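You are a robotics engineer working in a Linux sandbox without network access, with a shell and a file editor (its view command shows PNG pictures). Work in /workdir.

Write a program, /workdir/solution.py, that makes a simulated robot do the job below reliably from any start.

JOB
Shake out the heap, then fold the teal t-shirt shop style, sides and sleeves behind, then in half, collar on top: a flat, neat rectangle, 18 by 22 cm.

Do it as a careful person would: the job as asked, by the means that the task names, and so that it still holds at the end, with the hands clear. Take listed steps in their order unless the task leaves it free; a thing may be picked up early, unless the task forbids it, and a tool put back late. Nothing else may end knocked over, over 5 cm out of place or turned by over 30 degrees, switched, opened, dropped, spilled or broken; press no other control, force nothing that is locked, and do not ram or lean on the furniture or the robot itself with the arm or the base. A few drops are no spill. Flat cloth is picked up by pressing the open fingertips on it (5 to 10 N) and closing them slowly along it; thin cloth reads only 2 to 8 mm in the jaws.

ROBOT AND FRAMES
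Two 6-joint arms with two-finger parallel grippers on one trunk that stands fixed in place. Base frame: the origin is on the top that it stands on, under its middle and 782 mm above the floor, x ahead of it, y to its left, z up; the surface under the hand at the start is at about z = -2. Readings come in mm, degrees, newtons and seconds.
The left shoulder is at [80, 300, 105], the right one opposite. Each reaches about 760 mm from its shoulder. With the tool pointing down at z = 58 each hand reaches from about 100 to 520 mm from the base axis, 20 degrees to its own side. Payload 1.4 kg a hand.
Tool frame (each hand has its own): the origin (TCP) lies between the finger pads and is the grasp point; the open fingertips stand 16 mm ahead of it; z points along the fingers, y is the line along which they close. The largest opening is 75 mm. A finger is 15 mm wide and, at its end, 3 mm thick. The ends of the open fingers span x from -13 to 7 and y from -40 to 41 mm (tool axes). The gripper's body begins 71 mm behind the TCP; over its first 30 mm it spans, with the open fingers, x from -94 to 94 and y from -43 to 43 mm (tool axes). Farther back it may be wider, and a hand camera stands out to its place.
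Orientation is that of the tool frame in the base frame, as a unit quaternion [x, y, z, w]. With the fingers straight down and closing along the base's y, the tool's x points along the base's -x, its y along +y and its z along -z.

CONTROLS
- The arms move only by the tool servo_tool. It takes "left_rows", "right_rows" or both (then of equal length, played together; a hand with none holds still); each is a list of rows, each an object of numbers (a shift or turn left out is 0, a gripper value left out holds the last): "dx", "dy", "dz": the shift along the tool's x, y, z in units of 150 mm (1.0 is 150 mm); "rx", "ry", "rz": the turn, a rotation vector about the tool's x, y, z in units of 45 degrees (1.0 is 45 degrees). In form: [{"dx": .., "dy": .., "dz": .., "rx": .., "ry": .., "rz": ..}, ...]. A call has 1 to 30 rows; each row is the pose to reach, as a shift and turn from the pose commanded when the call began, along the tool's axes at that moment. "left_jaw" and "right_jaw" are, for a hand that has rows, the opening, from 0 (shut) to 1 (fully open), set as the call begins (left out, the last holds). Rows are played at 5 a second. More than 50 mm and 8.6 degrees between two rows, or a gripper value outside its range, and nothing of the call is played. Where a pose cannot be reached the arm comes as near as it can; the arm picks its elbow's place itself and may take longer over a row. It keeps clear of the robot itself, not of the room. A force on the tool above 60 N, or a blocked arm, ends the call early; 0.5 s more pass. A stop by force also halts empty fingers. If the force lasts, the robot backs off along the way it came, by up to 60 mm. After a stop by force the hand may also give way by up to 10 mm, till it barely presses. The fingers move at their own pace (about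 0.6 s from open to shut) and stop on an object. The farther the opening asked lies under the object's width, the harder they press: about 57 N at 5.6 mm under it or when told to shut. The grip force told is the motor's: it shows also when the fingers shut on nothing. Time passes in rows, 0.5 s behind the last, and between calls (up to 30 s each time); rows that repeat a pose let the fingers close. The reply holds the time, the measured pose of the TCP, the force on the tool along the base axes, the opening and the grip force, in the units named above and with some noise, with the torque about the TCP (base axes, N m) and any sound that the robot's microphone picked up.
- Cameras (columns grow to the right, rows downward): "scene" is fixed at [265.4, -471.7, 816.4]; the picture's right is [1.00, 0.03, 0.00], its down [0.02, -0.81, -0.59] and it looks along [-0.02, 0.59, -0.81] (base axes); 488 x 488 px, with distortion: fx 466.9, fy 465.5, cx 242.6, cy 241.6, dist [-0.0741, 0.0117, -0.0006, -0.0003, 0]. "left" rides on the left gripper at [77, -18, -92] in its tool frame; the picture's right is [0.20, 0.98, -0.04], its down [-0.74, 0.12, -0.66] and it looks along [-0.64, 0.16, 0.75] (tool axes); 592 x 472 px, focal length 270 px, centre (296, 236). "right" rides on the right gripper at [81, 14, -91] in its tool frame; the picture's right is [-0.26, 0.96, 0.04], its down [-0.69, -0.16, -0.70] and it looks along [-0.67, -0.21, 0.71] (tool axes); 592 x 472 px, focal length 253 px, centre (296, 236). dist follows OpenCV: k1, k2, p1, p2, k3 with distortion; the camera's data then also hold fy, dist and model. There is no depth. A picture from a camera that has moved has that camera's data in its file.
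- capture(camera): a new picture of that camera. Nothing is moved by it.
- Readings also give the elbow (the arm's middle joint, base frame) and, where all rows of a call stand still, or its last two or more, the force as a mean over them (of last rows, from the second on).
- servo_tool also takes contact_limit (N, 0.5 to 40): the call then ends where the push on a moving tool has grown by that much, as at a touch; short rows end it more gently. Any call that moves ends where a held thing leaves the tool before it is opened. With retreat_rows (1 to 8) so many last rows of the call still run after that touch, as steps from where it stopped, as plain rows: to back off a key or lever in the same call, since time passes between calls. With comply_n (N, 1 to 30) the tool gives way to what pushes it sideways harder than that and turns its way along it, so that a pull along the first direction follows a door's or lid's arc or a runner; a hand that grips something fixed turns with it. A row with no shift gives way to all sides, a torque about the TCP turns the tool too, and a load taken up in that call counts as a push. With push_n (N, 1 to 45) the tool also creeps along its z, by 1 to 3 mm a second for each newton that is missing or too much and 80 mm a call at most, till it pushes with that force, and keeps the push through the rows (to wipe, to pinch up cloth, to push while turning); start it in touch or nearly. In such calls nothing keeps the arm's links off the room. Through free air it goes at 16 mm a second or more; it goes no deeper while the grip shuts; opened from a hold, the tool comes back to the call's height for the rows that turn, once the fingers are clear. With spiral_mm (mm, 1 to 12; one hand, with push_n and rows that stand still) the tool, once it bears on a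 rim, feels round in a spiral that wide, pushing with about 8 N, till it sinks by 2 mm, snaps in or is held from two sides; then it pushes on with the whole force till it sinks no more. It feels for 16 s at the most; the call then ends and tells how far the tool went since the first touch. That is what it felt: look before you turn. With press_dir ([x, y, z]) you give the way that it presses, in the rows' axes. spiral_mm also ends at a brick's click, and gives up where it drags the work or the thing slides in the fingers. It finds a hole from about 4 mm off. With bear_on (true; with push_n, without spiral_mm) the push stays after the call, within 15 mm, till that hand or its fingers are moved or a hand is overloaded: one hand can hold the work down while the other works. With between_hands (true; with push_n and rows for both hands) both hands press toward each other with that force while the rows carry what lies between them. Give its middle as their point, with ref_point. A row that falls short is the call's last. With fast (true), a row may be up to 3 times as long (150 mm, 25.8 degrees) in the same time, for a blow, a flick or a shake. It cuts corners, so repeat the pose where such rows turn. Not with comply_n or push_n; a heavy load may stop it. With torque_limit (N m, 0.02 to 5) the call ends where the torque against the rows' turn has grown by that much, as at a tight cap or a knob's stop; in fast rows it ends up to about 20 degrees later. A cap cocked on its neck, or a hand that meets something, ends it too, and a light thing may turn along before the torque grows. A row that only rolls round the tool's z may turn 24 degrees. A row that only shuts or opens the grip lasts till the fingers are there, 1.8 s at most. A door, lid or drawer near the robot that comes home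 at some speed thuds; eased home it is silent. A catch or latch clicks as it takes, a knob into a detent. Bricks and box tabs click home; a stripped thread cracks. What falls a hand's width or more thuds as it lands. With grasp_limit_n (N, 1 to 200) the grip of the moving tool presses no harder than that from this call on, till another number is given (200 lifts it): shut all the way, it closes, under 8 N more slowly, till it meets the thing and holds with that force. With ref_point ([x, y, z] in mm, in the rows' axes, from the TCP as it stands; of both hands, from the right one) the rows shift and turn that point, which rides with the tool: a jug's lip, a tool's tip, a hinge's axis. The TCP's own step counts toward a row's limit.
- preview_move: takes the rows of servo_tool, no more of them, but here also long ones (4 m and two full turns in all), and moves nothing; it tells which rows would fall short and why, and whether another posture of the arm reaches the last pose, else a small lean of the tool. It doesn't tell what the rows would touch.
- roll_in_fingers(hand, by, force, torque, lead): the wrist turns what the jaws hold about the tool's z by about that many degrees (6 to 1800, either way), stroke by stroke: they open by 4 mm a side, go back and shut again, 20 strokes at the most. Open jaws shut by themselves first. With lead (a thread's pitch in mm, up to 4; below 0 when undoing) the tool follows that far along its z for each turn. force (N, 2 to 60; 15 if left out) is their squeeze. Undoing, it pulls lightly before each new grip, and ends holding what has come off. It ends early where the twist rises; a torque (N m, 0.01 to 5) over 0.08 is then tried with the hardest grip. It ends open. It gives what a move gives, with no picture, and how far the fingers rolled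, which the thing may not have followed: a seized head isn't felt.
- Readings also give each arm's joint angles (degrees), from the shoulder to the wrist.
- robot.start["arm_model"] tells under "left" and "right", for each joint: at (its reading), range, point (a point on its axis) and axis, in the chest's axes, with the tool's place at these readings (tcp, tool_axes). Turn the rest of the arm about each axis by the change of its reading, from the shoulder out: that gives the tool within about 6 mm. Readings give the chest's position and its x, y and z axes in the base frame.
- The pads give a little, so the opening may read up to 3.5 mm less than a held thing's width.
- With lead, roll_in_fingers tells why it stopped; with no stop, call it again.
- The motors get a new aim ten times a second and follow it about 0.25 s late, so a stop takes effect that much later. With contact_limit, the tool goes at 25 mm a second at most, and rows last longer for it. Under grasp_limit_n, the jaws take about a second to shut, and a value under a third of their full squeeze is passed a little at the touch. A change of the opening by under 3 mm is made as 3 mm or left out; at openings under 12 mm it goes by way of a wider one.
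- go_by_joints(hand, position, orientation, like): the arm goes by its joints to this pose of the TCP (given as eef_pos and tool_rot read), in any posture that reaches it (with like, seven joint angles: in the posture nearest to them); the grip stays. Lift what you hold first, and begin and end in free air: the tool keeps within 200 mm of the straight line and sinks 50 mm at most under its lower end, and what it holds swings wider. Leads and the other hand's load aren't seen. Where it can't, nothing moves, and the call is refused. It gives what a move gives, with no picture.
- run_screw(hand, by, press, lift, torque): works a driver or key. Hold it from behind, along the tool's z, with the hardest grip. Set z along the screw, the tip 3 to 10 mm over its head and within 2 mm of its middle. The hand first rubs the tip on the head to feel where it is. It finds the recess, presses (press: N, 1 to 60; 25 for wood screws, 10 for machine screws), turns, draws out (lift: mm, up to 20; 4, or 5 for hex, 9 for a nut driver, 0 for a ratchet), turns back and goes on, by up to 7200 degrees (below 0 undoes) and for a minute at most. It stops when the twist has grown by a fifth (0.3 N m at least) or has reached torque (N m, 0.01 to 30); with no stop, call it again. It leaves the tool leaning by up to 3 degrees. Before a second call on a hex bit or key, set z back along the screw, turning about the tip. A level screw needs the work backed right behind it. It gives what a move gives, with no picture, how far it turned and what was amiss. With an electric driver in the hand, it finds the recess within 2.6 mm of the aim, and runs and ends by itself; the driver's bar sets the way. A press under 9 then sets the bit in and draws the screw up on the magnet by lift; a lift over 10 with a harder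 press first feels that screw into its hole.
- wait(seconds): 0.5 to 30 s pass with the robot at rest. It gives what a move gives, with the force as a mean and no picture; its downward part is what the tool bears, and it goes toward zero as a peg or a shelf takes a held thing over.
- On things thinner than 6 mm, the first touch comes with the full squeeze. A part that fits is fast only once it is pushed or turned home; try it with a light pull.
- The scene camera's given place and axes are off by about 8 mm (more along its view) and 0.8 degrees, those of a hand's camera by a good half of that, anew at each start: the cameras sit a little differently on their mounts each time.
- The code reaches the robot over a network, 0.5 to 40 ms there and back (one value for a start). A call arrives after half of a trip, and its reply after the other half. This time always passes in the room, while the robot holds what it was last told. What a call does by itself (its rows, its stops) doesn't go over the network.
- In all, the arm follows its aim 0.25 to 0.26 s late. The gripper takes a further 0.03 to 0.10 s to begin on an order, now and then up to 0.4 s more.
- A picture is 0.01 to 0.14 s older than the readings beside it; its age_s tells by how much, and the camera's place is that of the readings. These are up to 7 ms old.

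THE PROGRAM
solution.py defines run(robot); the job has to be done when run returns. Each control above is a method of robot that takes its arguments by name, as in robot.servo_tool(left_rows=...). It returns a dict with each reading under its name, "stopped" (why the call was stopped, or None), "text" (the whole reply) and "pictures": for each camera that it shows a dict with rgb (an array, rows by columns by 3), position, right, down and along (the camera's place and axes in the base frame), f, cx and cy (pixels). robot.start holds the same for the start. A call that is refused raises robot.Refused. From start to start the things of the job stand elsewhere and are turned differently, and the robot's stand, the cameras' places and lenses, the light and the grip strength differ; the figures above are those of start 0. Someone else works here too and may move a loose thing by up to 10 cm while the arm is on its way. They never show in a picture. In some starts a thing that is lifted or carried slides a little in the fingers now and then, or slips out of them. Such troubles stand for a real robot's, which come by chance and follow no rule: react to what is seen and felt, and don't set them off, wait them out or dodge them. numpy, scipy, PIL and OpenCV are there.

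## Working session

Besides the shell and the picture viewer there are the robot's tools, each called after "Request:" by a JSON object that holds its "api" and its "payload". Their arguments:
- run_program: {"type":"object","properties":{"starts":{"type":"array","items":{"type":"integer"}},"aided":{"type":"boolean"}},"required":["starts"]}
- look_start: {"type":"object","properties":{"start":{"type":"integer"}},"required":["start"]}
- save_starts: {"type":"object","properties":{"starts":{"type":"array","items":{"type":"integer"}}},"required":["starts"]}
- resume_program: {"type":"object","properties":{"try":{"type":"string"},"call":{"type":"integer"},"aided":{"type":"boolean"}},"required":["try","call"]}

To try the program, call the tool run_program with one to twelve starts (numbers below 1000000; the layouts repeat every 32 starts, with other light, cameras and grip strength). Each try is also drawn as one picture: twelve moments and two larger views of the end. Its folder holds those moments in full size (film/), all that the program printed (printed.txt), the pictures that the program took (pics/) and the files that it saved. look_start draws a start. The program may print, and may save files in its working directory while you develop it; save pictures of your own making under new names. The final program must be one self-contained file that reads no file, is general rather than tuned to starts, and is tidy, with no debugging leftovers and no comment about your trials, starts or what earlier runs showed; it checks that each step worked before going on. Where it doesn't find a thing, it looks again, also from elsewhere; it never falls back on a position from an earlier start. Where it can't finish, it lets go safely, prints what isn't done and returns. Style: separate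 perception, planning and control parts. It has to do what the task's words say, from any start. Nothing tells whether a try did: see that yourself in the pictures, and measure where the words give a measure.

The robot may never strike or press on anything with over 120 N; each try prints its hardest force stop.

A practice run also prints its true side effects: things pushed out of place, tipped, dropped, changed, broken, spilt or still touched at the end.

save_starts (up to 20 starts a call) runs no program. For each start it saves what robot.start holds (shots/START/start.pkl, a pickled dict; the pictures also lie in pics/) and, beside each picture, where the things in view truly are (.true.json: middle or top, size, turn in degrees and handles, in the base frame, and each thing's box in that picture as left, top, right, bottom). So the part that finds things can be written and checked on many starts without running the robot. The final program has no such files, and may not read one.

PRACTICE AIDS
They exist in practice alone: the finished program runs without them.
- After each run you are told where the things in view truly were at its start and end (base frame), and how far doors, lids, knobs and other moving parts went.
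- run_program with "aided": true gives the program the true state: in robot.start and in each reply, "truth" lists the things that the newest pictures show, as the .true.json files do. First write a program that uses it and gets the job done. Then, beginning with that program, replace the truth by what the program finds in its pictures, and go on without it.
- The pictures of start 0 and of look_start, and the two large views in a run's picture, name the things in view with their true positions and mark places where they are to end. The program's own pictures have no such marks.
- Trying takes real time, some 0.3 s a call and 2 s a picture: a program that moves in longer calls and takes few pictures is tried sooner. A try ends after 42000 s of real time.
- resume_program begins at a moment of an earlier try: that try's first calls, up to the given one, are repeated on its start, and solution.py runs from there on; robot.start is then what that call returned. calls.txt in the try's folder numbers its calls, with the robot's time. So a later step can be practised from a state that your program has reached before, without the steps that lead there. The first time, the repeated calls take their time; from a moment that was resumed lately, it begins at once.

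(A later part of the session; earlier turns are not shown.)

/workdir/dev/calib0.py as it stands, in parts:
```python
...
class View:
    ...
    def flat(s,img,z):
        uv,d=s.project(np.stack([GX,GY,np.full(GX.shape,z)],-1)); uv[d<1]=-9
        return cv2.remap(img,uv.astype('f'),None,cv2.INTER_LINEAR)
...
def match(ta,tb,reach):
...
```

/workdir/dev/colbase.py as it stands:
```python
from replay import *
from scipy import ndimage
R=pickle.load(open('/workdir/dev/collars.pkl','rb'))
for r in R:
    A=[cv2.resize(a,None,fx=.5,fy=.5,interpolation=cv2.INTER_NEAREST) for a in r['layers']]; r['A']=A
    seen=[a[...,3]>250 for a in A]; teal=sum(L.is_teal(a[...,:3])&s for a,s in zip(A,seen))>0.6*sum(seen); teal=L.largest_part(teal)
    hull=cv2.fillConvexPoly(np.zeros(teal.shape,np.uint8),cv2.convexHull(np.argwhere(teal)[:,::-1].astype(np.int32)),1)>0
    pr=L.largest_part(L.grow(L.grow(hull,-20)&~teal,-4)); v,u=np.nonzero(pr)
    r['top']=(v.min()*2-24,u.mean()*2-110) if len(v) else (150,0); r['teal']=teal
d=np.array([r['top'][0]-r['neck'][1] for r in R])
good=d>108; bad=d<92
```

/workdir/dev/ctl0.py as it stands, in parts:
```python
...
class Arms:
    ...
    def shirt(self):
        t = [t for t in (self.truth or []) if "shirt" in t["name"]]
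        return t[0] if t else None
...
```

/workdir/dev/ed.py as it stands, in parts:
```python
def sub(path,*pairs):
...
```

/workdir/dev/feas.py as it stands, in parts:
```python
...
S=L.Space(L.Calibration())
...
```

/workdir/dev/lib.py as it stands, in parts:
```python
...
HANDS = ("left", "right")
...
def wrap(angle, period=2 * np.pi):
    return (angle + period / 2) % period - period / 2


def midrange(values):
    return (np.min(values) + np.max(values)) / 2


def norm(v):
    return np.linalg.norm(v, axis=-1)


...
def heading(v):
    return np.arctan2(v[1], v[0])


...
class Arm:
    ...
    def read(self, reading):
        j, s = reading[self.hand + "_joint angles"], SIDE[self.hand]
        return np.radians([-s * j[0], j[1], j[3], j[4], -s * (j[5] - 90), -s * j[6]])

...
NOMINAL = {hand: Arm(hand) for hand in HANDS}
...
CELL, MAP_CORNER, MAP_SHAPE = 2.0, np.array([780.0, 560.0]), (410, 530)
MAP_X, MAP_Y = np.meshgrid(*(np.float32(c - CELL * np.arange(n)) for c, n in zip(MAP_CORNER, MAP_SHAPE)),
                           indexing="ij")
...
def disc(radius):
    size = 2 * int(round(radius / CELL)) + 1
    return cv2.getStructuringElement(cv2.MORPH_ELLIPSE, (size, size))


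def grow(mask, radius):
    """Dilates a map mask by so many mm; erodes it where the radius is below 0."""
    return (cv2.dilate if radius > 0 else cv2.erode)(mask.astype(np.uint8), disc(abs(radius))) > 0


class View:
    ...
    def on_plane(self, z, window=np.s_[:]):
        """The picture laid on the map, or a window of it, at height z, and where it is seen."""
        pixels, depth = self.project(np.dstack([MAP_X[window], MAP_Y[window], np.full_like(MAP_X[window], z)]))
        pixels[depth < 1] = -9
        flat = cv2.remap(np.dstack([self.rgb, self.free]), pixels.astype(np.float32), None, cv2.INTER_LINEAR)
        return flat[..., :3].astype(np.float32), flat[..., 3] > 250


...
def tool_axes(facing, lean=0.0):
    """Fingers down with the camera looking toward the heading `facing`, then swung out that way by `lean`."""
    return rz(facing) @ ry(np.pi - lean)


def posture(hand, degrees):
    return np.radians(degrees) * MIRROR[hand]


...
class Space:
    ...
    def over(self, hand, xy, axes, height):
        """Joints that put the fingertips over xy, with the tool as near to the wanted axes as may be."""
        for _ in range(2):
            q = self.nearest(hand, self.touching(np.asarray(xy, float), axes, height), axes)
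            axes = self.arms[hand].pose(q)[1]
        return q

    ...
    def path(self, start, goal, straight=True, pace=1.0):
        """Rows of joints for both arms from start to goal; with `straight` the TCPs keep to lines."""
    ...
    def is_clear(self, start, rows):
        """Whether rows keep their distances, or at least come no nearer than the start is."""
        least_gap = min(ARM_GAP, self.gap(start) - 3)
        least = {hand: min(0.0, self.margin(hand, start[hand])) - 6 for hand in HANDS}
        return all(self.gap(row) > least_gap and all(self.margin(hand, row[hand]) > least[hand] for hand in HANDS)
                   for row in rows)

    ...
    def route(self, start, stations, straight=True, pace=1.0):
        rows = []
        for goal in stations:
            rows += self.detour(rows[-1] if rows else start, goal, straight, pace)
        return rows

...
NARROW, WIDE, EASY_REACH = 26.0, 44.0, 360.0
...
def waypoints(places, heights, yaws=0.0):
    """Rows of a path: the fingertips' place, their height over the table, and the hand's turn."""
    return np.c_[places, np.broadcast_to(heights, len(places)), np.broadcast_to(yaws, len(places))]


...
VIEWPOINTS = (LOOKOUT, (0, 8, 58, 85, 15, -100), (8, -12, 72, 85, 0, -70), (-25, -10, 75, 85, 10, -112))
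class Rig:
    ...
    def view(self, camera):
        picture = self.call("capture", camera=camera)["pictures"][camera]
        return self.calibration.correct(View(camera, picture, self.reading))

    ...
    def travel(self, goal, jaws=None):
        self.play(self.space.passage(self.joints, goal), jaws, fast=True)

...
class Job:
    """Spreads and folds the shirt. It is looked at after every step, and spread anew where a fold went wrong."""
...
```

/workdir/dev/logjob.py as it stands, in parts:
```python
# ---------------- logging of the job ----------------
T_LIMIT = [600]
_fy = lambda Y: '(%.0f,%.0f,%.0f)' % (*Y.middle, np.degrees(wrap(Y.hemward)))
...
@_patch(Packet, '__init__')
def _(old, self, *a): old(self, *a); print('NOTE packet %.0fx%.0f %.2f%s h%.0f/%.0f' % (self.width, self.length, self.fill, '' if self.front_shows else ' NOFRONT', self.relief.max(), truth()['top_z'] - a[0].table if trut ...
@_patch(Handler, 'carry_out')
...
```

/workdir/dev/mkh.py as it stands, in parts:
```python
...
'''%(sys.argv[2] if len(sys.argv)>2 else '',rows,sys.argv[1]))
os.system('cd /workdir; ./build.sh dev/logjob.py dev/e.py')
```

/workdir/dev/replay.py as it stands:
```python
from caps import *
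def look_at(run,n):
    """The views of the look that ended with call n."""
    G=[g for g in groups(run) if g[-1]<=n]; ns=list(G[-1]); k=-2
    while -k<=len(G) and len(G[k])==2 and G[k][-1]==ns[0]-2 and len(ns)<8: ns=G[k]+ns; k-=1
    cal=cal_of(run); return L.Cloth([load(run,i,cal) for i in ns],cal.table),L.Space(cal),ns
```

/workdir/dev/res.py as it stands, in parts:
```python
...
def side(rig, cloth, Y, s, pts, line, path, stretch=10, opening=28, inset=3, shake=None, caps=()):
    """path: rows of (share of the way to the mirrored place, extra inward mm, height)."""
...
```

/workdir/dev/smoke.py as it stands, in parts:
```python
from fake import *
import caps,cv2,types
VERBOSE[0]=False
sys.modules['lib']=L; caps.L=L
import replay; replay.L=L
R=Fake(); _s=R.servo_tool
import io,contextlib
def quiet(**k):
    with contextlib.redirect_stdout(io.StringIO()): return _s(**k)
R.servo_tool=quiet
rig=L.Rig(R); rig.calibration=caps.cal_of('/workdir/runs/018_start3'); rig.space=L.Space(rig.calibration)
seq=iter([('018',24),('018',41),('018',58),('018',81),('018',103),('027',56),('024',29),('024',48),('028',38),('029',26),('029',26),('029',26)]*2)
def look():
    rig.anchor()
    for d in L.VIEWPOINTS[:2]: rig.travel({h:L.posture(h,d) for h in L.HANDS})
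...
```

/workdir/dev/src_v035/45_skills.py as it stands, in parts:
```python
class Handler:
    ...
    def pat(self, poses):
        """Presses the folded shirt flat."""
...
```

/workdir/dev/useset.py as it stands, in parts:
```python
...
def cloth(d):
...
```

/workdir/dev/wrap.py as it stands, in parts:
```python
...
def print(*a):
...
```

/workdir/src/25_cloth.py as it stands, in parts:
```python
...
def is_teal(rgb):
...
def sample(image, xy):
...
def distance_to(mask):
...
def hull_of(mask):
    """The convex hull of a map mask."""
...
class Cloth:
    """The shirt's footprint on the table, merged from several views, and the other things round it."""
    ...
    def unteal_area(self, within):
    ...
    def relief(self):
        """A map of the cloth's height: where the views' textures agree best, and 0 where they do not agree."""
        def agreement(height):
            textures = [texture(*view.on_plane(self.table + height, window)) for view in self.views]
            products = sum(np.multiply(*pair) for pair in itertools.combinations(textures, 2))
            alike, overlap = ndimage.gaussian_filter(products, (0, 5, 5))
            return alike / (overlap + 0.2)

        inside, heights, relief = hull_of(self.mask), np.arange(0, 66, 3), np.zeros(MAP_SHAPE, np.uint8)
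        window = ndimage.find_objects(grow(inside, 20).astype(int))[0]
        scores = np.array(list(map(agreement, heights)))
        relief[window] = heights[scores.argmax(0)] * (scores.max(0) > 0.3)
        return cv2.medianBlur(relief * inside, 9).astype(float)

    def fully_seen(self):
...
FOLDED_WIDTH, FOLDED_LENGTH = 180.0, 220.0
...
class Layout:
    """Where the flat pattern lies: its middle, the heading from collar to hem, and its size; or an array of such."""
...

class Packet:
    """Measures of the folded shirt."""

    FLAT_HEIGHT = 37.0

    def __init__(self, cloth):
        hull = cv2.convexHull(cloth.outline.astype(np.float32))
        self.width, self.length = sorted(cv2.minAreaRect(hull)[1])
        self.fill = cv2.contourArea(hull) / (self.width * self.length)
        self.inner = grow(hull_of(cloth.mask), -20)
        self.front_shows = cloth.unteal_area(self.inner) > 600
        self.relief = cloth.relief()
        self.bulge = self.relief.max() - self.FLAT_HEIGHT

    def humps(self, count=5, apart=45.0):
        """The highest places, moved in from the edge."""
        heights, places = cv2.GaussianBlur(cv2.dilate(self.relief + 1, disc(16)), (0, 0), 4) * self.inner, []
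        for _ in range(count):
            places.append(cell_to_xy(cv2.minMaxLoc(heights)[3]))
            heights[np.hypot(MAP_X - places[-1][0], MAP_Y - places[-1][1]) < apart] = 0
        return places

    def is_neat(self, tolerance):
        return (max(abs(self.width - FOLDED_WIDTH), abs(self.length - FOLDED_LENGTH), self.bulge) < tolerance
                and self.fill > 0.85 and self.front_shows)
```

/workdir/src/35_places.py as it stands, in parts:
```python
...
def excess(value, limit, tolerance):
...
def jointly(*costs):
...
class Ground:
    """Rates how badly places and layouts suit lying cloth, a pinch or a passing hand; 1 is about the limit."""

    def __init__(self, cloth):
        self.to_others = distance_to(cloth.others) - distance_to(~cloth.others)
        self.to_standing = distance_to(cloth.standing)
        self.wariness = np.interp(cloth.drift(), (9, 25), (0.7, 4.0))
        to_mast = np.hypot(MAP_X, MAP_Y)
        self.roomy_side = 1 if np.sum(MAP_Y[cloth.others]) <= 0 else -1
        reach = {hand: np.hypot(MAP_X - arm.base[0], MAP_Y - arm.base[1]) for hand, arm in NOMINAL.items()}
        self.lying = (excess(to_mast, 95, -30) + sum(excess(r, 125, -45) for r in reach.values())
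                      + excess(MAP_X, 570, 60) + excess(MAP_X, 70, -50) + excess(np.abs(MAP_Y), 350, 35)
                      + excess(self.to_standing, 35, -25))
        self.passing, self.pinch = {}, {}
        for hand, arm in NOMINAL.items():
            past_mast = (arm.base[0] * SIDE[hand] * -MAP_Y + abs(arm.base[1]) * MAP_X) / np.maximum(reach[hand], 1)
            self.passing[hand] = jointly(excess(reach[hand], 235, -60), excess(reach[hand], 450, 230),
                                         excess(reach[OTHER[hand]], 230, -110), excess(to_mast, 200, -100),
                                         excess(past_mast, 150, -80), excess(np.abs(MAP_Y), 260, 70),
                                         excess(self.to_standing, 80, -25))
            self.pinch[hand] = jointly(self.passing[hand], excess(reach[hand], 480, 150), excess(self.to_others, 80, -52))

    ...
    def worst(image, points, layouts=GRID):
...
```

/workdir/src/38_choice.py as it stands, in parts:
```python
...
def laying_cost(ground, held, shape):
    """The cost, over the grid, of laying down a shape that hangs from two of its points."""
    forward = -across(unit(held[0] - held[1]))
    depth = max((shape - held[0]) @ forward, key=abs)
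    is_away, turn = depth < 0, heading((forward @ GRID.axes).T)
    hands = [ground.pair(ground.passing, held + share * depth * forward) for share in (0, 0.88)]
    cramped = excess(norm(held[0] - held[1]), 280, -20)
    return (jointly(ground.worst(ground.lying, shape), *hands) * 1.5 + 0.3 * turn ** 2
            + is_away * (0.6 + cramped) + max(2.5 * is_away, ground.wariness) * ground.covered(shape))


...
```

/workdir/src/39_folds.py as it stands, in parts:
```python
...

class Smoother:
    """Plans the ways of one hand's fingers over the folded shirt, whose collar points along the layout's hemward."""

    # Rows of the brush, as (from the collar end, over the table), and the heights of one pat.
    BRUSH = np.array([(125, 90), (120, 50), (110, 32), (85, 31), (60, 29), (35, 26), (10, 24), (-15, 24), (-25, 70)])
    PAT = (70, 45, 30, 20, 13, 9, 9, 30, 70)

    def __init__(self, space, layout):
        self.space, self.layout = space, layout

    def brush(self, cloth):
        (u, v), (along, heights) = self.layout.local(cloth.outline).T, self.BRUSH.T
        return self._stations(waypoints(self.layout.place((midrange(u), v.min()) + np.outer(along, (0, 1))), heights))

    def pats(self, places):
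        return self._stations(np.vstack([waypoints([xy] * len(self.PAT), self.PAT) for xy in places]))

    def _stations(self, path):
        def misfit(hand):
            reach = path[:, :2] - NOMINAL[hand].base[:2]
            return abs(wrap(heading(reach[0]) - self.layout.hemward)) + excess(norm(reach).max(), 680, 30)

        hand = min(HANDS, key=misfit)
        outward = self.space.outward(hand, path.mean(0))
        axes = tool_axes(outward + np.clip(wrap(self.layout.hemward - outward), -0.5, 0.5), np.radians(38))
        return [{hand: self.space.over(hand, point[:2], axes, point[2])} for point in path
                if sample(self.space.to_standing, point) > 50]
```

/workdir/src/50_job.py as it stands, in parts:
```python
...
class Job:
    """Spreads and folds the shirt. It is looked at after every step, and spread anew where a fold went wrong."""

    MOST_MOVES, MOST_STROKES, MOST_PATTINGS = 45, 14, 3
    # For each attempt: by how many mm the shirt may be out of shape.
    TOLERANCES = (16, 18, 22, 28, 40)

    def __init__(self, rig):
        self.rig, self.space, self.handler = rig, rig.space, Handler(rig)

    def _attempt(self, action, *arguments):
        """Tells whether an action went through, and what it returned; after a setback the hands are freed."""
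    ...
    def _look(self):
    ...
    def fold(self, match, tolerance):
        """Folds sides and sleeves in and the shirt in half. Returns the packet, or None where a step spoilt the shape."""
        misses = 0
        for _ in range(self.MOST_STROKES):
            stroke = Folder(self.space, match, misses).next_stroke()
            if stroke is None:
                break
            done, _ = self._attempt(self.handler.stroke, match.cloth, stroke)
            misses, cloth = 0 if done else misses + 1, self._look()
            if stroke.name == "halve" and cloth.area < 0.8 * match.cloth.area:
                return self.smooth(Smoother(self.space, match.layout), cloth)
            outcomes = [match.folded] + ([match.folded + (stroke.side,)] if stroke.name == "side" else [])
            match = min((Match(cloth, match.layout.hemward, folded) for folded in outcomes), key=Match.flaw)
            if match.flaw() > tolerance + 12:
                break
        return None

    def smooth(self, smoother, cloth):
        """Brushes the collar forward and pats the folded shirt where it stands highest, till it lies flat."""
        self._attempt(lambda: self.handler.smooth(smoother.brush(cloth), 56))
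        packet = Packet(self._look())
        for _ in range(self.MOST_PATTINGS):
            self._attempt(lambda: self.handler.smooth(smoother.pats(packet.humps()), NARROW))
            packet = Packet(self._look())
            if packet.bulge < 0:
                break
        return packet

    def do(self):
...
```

View /workdir/view/m.jpg

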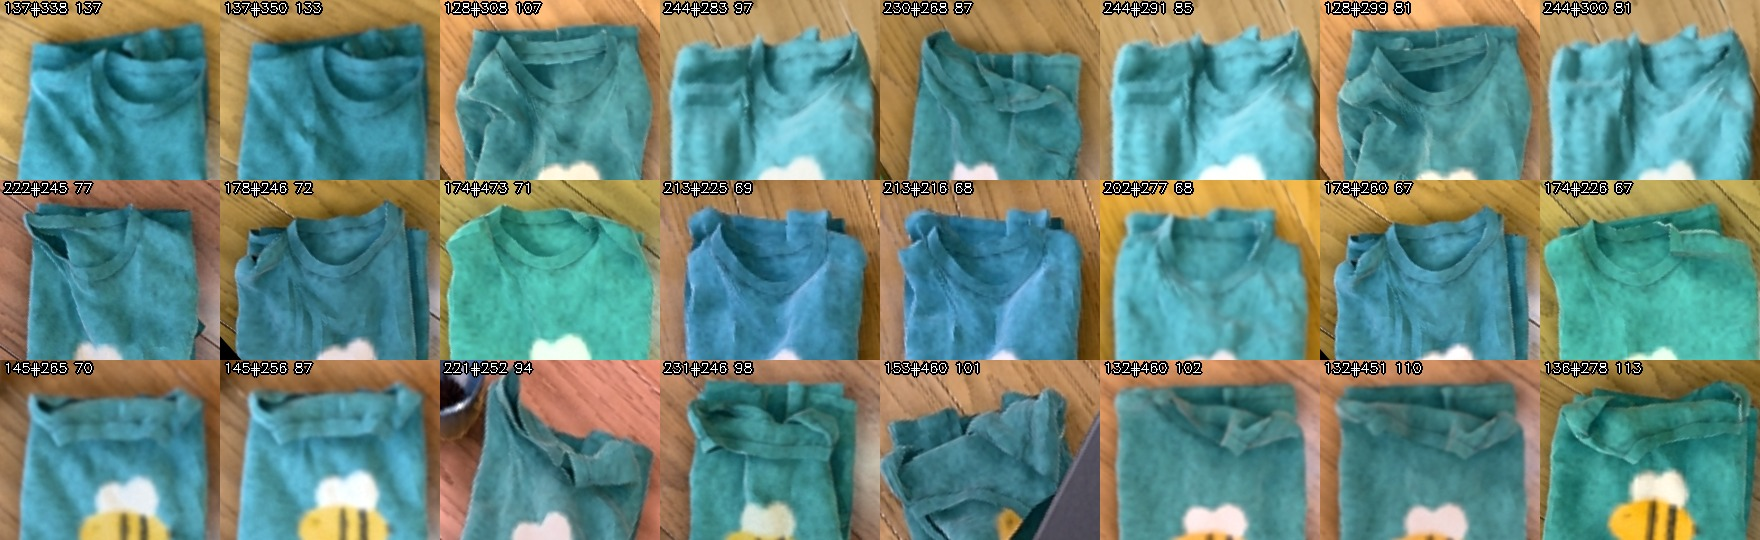

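```bash
cd /workdir && cp -r src dev/src_v044 && cat > dev/t.py <<'EOF'
import ed
ed.sub('src/25_cloth.py',
"        return cv2.medianBlur(relief * inside, 9).astype(float)\n",
"        return cv2.morphologyEx(cv2.medianBlur(relief * inside, 9), cv2.MORPH_OPEN, disc(10)).astype(float)\n",
('class Packet:','    def humps('),
'''class Packet:
    """Measures of the folded shirt, whose collar end points about along the heading `collarward`."""

    # The height of a flat packet, and the sharpest crossways edge of a smooth chest, in thousandths of its brightness.
    FLAT_HEIGHT, SMOOTH_EDGE = 36.0, 75.0
    CHEST = np.dstack(np.meshgrid(np.arange(-60, 61, CELL), np.arange(20, 150, CELL)))

    def __init__(self, cloth, collarward):
        hull = cv2.convexHull(cloth.outline.astype(np.float32))
        _, sides, degrees = cv2.minAreaRect(hull)
        self.width, self.length = sorted(sides)
        self.fill = cv2.contourArea(hull) / (self.width * self.length)
        self.collarward = collarward + wrap(np.radians(degrees) - collarward, np.pi / 2)
        self.axes = Layout(cloth.middle, self.collarward).axes
        u, v = self.axes @ cloth.outline.T
        self.collar = np.array([midrange(u), v.min()]) @ self.axes
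        self.inner = grow(hull_of(cloth.mask), -20)
        self.front_shows = cloth.unteal_area(self.inner) > 600
        self.relief = cloth.relief()
        self.bulge = self.relief.max() - self.FLAT_HEIGHT
        edges = np.max([self._crossways_edges(*view.on_plane(cloth.table + 22)) for view in cloth.views], (0, 1))
        self.ruffle = np.median(edges) - self.SMOOTH_EDGE
        self.ruffled_side = np.sign(edges @ self.CHEST[0, :, 0])

    def place(self, points):
        """Where points lie that are given as (across, from the collar end)."""
        return self.collar + points @ self.axes

    def _crossways_edges(self, rgb, seen):
        """Over the chest: the sharpness of edges that run across it, as that of a turned-back collar does."""
        slope = np.dstack(np.gradient(cv2.GaussianBlur(np.log(rgb.mean(-1) + 10), (0, 0), 0.7))) @ self.axes.T
        crossways = (slope[..., 1] ** 2 - slope[..., 0] ** 2) * grow(seen & is_teal(rgb), -6)
        return 1000 * np.sqrt(np.maximum(ndimage.gaussian_filter(sample(crossways, self.place(self.CHEST)), (1.5, 4)), 0))

''',
"abs(self.length - FOLDED_LENGTH), self.bulge) < tolerance","abs(self.length - FOLDED_LENGTH), self.bulge, self.ruffle) < tolerance")
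s=open('src/39_folds.py').read()
s=s[:s.index('class Smoother:')]+'''class Smoother:
    """Plans the ways of one hand's fingers over the folded shirt."""

    # Rows of the brush, as (from the collar end, over the table), and the heights of one pat.
    BRUSH = np.array([(170, 90), (165, 55), (155, 34), (132, 33), (110, 32), (85, 31), (60, 29), (35, 26), (10, 24),
                      (-15, 24), (-25, 70)])
    PAT = (70, 45, 30, 20, 13, 9, 9, 30, 70)

    def __init__(self, space, packet):
        self.space, self.packet = space, packet

    def brush(self, aside):
        """From the middle of the chest out over the collar, veering by so many mm toward its more ruffled side."""
        along, heights = self.BRUSH.T
        veer = np.interp(along, (60, 155), (aside * self.packet.ruffled_side, 0))
        return self._stations(waypoints(self.packet.place(np.c_[veer, along]), heights))

    def pats(self):
        return self._stations(np.vstack([waypoints([xy] * len(self.PAT), self.PAT) for xy in self.packet.humps()]))

    def _stations(self, path):
        def misfit(hand):
            reach = path[:, :2] - NOMINAL[hand].base[:2]
            return abs(wrap(heading(reach[0]) - self.packet.collarward)) + excess(norm(reach).max(), 680, 30)

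        hand = min(HANDS, key=misfit)
        outward = self.space.outward(hand, path.mean(0))
        axes = tool_axes(outward + np.clip(wrap(self.packet.collarward - outward), -0.5, 0.5), np.radians(38))
        return [{hand: self.space.over(hand, point[:2], axes, point[2])} for point in path
                if sample(self.space.to_standing, point) > 50]


'''
open('src/39_folds.py','w').write(s)
ed.sub('src/50_job.py',
"MOST_PATTINGS = 45, 14, 3","MOST_PASSES = 45, 14, 3",
"self.smooth(Smoother(self.space, match.layout), cloth)","self.smooth(Packet(cloth, match.layout.hemward))",
('    def smooth(self, smoother','    def do('),
'''    def smooth(self, packet):
        """Brushes the collar forward till it lies smooth, and pats the folded shirt where it stands high till it is flat."""
        for count in range(self.MOST_PASSES):
            self._attempt(lambda: self.handler.smooth(Smoother(self.space, packet).brush(30 if count else 0), 56))
            packet = Packet(self._look(), packet.collarward)
            if packet.ruffle < 0:
                break
        for _ in range(self.MOST_PASSES):
            self._attempt(lambda: self.handler.smooth(Smoother(self.space, packet).pats(), NARROW))
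            packet = Packet(self._look(), packet.collarward)
            if packet.bulge <= 0:
                break
        return packet

''')
ed.sub('src/35_places.py',
'''        self.lying = (excess(to_mast, 95, -30) + sum(excess(r, 125, -45) for r in reach.values())
                      + excess(MAP_X, 570, 60) + excess(MAP_X, 70, -50) + excess(np.abs(MAP_Y), 350, 35)
                      + excess(self.to_standing, 35, -25))
''','''        self.dangling = excess(self.to_standing, 35, -25)
        self.lying = (self.dangling + excess(to_mast, 95, -30) + sum(excess(r, 125, -45) for r in reach.values())
                      + excess(MAP_X, 570, 60) + excess(MAP_X, 70, -50) + excess(np.abs(MAP_Y), 350, 35))
''',
"suit lying cloth, a pinch","suit dangling or lying cloth, a pinch")
ed.sub('src/38_choice.py',
'''    return (jointly(ground.worst(ground.lying, shape), *hands) * 1.5''',
'''    dangling = ground.worst(ground.dangling, shape + 0.18 * depth * forward)
    return (jointly(ground.worst(ground.lying, shape), dangling, *hands) * 1.5''')
ed.sub('dev/logjob.py',"%.2f%s h%.0f/%.0f' % (self.width, self.length, self.fill, '' if self.front_shows else ' NOFRONT',","%.2f%s r%.0f h%.0f/%.0f' % (self.width, self.length, self.fill, '' if self.front_shows else ' NOFRONT', self.ruffle + self.SMOOTH_EDGE,")
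EOF
cat dev/ed.py; python3 dev/t.py && ./build.sh dev/logjob.py && sed -n '/def _crossways/,$p' src/25_cloth.py && tail -32 src/50_job.py | head -22
```

```text
def sub(path,*pairs):
    path='/workdir/'+path; s=open(path).read()
    for a,b in zip(pairs[::2],pairs[1::2]):
        if isinstance(a,tuple):
            i=s.index(a[0]); j=s.index(a[1],i+1) if a[1] else len(s); s=s[:i]+b+s[j:]
        else:
            assert s.count(a)==1,(s.count(a),a); s=s.replace(a,b)
    open(path,'w').write(s)
    def _crossways_edges(self, rgb, seen):
        """Over the chest: the sharpness of edges that run across it, as that of a turned-back collar does."""
        slope = np.dstack(np.gradient(cv2.GaussianBlur(np.log(rgb.mean(-1) + 10), (0, 0), 0.7))) @ self.axes.T
        crossways = (slope[..., 1] ** 2 - slope[..., 0] ** 2) * grow(seen & is_teal(rgb), -6)
        return 1000 * np.sqrt(np.maximum(ndimage.gaussian_filter(sample(crossways, self.place(self.CHEST)), (1.5, 4)), 0))

    def humps(self, count=5, apart=45.0):
        """The highest places, moved in from the edge."""
        heights, places = cv2.GaussianBlur(cv2.dilate(self.relief + 1, disc(16)), (0, 0), 4) * self.inner, []
        for _ in range(count):
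            places.append(cell_to_xy(cv2.minMaxLoc(heights)[3]))
            heights[np.hypot(MAP_X - places[-1][0], MAP_Y - places[-1][1]) < apart] = 0
        return places

    def is_neat(self, tolerance):
        return (max(abs(self.width - FOLDED_WIDTH), abs(self.length - FOLDED_LENGTH), self.bulge, self.ruffle) < tolerance
                and self.fill > 0.85 and self.front_shows)


        """Brushes the collar forward till it lies smooth, and pats the folded shirt where it stands high till it is flat."""
        for count in range(self.MOST_PASSES):
            self._attempt(lambda: self.handler.smooth(Smoother(self.space, packet).brush(30 if count else 0), 56))
            packet = Packet(self._look(), packet.collarward)
            if packet.ruffle < 0:
                break
        for _ in range(self.MOST_PASSES):
            self._attempt(lambda: self.handler.smooth(Smoother(self.space, packet).pats(), NARROW))
            packet = Packet(self._look(), packet.collarward)
            if packet.bulge <= 0:
                break
        return packet

    def do(self):
        for tolerance in self.TOLERANCES:
            packet = self.fold(self.spread(tolerance), tolerance)
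            if packet and packet.is_neat(tolerance):
                print(f"The shirt is folded, {packet.width:.0f} by {packet.length:.0f} mm, with the collar on top.")
                return
        raise Setback("the shirt is not folded neatly")
```

```bash
cd /workdir && cat > dev/t.py <<'EOF'
from colbase import *
from multiprocessing import Pool
cv2.setNumThreads(1)
def f(i):
    r=R[i]; C,S,_=look_at(r['run'],r['n']); P=L.Packet(C,np.radians(r['h'])); S.to_standing=L.distance_to(C.standing); ok=1
    if r['run'][14:17]=='044':
        for st in (L.Smoother(S,P).brush(0),L.Smoother(S,P).brush(30),L.Smoother(S,P).pats()):
            a={**L.PARKED,**st[0]}; ok&=S.is_clear(a,S.route(a,st[1:]))
    return P.ruffle+75,P.relief.max(),r['top'],P.ruffled_side,np.degrees(P.collarward)-r['h'],ok
with Pool(2) as p: A=np.array(p.map(f,range(len(R))))
s=A[:,0]; print(np.sort(s[good])[-14:].round(),np.sort(s[bad])[:9].round(),np.median(s[good]).round(),np.median(s[bad]).round())
print([(R[i]['run'][-3:],R[i]['n'],int(s[i]),int(A[i,3])) for i in np.argsort(-s) if R[i]['after']!='HAL' and R[i]['run'][14:17]>'040'][:12])
e=(A[:,1]-A[:,2])[good]; print('height err',np.percentile(e,[0,5,25,50,75,95,100]).round(), 'turn',np.percentile(A[:,4],[0,5,50,95,100]).round(),'clear',A[:,5].mean())
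EOF
python3 dev/t.py; timeout 400 python3 dev/simplan.py 1 22 17 6 29 10 21 9 20
```

```text
22 D(380,70,110) side>~D(360,50,25) sli(310,60,35) sid- sli(370,10,45) sid+ hal 13s
17 U(380,70,-160) shou<~D(320,100,70) sid- sid+ sli(340,30,55) hal 8s
6 U(380,70,110) end FAIL
29 D(380,70,-160) side<D(350,10,-65) shou<D(320,60,30) sid- sli(370,0,45) sid+ hal 12s
10 D(380,70,-160) side<D(350,0,-70) shou<D(310,50,20) sid- sli(370,-40,40) sid+ hal 12s
21 U(380,70,-160) hem>~D(350,10,20) sid+ sli(300,140,30) sid- sli(350,20,50) hal 12s
9 U(380,70,-70) side<D(350,-10,-70) shou<~D(340,90,55) sid- sid+ hal 11s
20 D(380,70,110) side>~D(340,30,15) sid+ sli(290,130,25) sid- sli(350,20,50) hal 12sTraceback (most recent call last):
  File "/workdir/dev/t.py", line 10, in <module>
    with Pool(2) as p: A=np.array(p.map(f,range(len(R))))
                         ~~~~~~~~^^^^^^^^^^^^^^^^^^^^^^^^
ValueError: setting an array element with a sequence. The requested array has an inhomogeneous shape after 2 dimensions. The detected shape was (147, 6) + inhomogeneous part.
```

```bash
cd /workdir && sed -i "s/r\['top'\],P.ruff/C.views[0].truth['top_z']-S.table,P.ruff/" dev/t.py && python3 dev/t.py; timeout 400 python3 dev/simplan.py 2 22 17 6 29 10 21;  timeout 200 python3 dev/simplan.py 3 22 17 6 29 10 21
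```

```text
[ 71.  74.  74.  76.  77.  77.  84.  85.  88.  92.  94. 107. 135. 160.] [ 79.  85. 104. 110. 115. 123. 125. 128. 132.] 50.0 162.0
[('244', 503, 153, 1), ('244', 512, 151, -1), ('230', 259, 135, 1), ('221', 252, 115, 1), ('230', 268, 94, 1), ('244', 291, 87, 1), ('170', 408, 84, 1), ('222', 245, 83, 1), ('241', 289, 83, 1), ('244', 300, 77, 1), ('174', 473, 76, 1), ('170', 417, 76, 1)]
height err [-17. -11.  -5.  -1.   2.   6.   9.] turn [-15.  -3.   1.  13.  20.] clear 1.0
22 D(380,70,-160) side<D(350,-10,-70) shou<D(330,70,30) sid- sli(370,10,45) sid+ hal 11s
17 U(380,70,20) side>~D(350,40,20) sli(320,70,15) sid- sli(370,-30,40) sid+ hal 22s
6 U(380,70,-160) hem>~D(340,50,25) sli(280,60,35) sid- sli(370,10,45) sid+ hal 13s
29 U(380,70,-70) side>~D(360,50,-60) shou<D(320,60,30) sid- sli(370,-0,45) sid+ hal 12s
10 U(380,70,-160) shou<D(310,50,20) sid- sli(370,-20,40) sid+ hal 7s
21 D(380,70,110) side>~D(360,30,15) sli(310,50,25) sid- sli(380,-30,45) sid+ hal 12s
22 U(380,70,-160) shou<D(330,70,30) sid- sli(370,-10,45) sid+ hal 7s
17 U(380,70,-160) shou<~D(320,100,70) sid- sid+ sli(340,30,55) hal 7s
6 D(380,70,-70) shou<D(310,70,30) sid- sli(370,-0,45) sid+ hal 8s
29 U(380,70,-160) shou<D(320,60,30) sid- sli(370,-0,45) sid+ hal 7s
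10 U(380,70,-70) side<D(350,0,-70) shou<D(310,50,20) sid- sli(370,-10,40) sid+ hal 12s
21 D(380,70,-160) side<D(350,-10,-70) shou<D(310,60,30) sid- sli(370,-0,45) sid+ hal 12s
```

```bash
cd /workdir && sed -i 's/SMOOTH_EDGE = 36.0, 75.0/SMOOTH_EDGE = 36.0, 78.0/' src/25_cloth.py && sed -i 's/T_LIMIT = \[600\]/T_LIMIT = [700]/' dev/logjob.py && ./build.sh dev/logjob.py && cat dev/smoke3.py | head -40; timeout 500 python3 dev/smoke3.py 2>&1 | tail -25 | cut -c1-170
```

```text
exec(open('smoke.py').read().split('seq=')[0])
import glob,re,time,cv2
ims=[]
for run in sorted(glob.glob('/workdir/runs/043_*')):
    ls=[l for l in open(run+'/log.txt') if l.startswith(('MATCH','LOOK'))]
    h=float(re.search(r',(-?\d+)\)',[l for l in ls if l.startswith('MATCH')][-1]).group(1)); n=int(ls[-2].split()[1])
    C,S,_=replay.look_at(run,n); C=L.Cloth(C.views,S.table); rig.space=S; S.to_standing=L.distance_to(C.standing); rig.travel(L.PARKED)
    t=time.time(); P=L.Packet(C); t=time.time()-t; sm=L.Smoother(S,L.Layout(C.middle,np.radians(h))); H=L.Handler(rig); hs=P.humps()
    try:
        H.smooth(sm.brush(C),56); rig.travel({h:L.posture(h,L.VIEWPOINTS[1]) for h in L.HANDS})
        if hs: H.smooth(sm.pats(hs),26)
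        rig.travel({h:L.posture(h,L.LOOKOUT) for h in L.HANDS})
    except L.Setback as e: print('SETBACK',e,[(f.name,f.line[:70]) for f in L._tb.extract_tb(e.__traceback__)[:-1]])
    col=np.ascontiguousarray(cv2.applyColorMap(np.clip(P.relief*4.6,0,255).astype(np.uint8),cv2.COLORMAP_JET)[...,::-1])
    for p in hs: cv2.circle(col,replay.px(p),4,(0,0,0),1)
    x,y=replay.px(C.middle); ims.append(replay.label(cv2.resize(col[y-80:y+80,x-80:x+80],None,fx=1.4,fy=1.4),'%s %.0f/%.0f %.1fs'%(run[-3:],P.relief.max(),C.views[0].truth['top_z']-S.table,t)))
replay.sheet(ims,6)
Traceback (most recent call last):
  File "/workdir/dev/smoke3.py", line 1, in <module>
    exec(open('smoke.py').read().split('seq=')[0])
         ~~~~^^^^^^^^^^^^
FileNotFoundError: [Errno 2] No such file or directory: 'smoke.py'
```

```bash
cd /workdir/dev && cat > smoke3.py <<'EOF'
exec(open('/workdir/dev/smoke.py').read().split('seq=')[0])
import glob,re,time,cv2
for run,ns,h in (('/workdir/runs/044_start244',[495,503,503,503,512,521,530],35),('/workdir/runs/044_start230',[251,259,268,277,286,286,286],35),('/workdir/runs/044_start246',[303,311,320,329,338],50)):
    S=replay.look_at(run,ns[0])[1]; rig.space=S; it=iter(ns); J=L.Job(rig)
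    def look():
        C=replay.look_at(run,next(it))[0]; C=L.Cloth(C.views,S.table); S.to_standing=L.distance_to(C.standing)
        for d in L.VIEWPOINTS[:2]: rig.travel({h:L.posture(h,d) for h in L.HANDS})
        return C
    J._look=look; P=J.smooth(L.Packet(look(),np.radians(h))); print('NEAT',P.is_neat(16))
EOF
timeout 500 python3 smoke3.py 2>&1 | grep -v '^  #' | tail -45 | cut -c1-170; ls -t | head -3; tail -40 log.txt 2>/dev/null | grep -v '^  #' | cut -c1-100 | head -5
```

```text
NOTE packet 184x201 0.94 r212 h57/0
PLAN BRUSHr
NOTE packet 182x203 0.94 r153 h63/0
PLAN BRUSHr
NOTE packet 182x203 0.94 r153 h63/0
PLAN BRUSHr
NOTE packet 182x203 0.94 r153 h63/0
PLAN PAT5r
NOTE packet 188x203 0.93 r152 h48/0
PLAN PAT5r
NOTE packet 184x205 0.94 r180 h45/0
PLAN PAT5r
NOTE packet 185x204 0.94 r160 h45/0
NEAT False
NOTE packet 191x203 0.92 r187 h42/0
PLAN BRUSHr
NOTE packet 177x225 0.92 r136 h39/0
PLAN BRUSHr
NOTE packet 177x223 0.93 r95 h36/0
PLAN BRUSHr
NOTE packet 178x216 0.94 r101 h36/0
PLAN PAT5r
NOTE packet 178x216 0.94 r98 h33/0
NEAT False
NOTE packet 185x202 0.94 r209 h42/0
PLAN BRUSHr
NOTE packet 178x222 0.94 r50 h39/0
PLAN PAT5r
NOTE packet 182x220 0.94 r49 h36/0
NEAT True
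smoke3.py
lib.py
logjob.py
```

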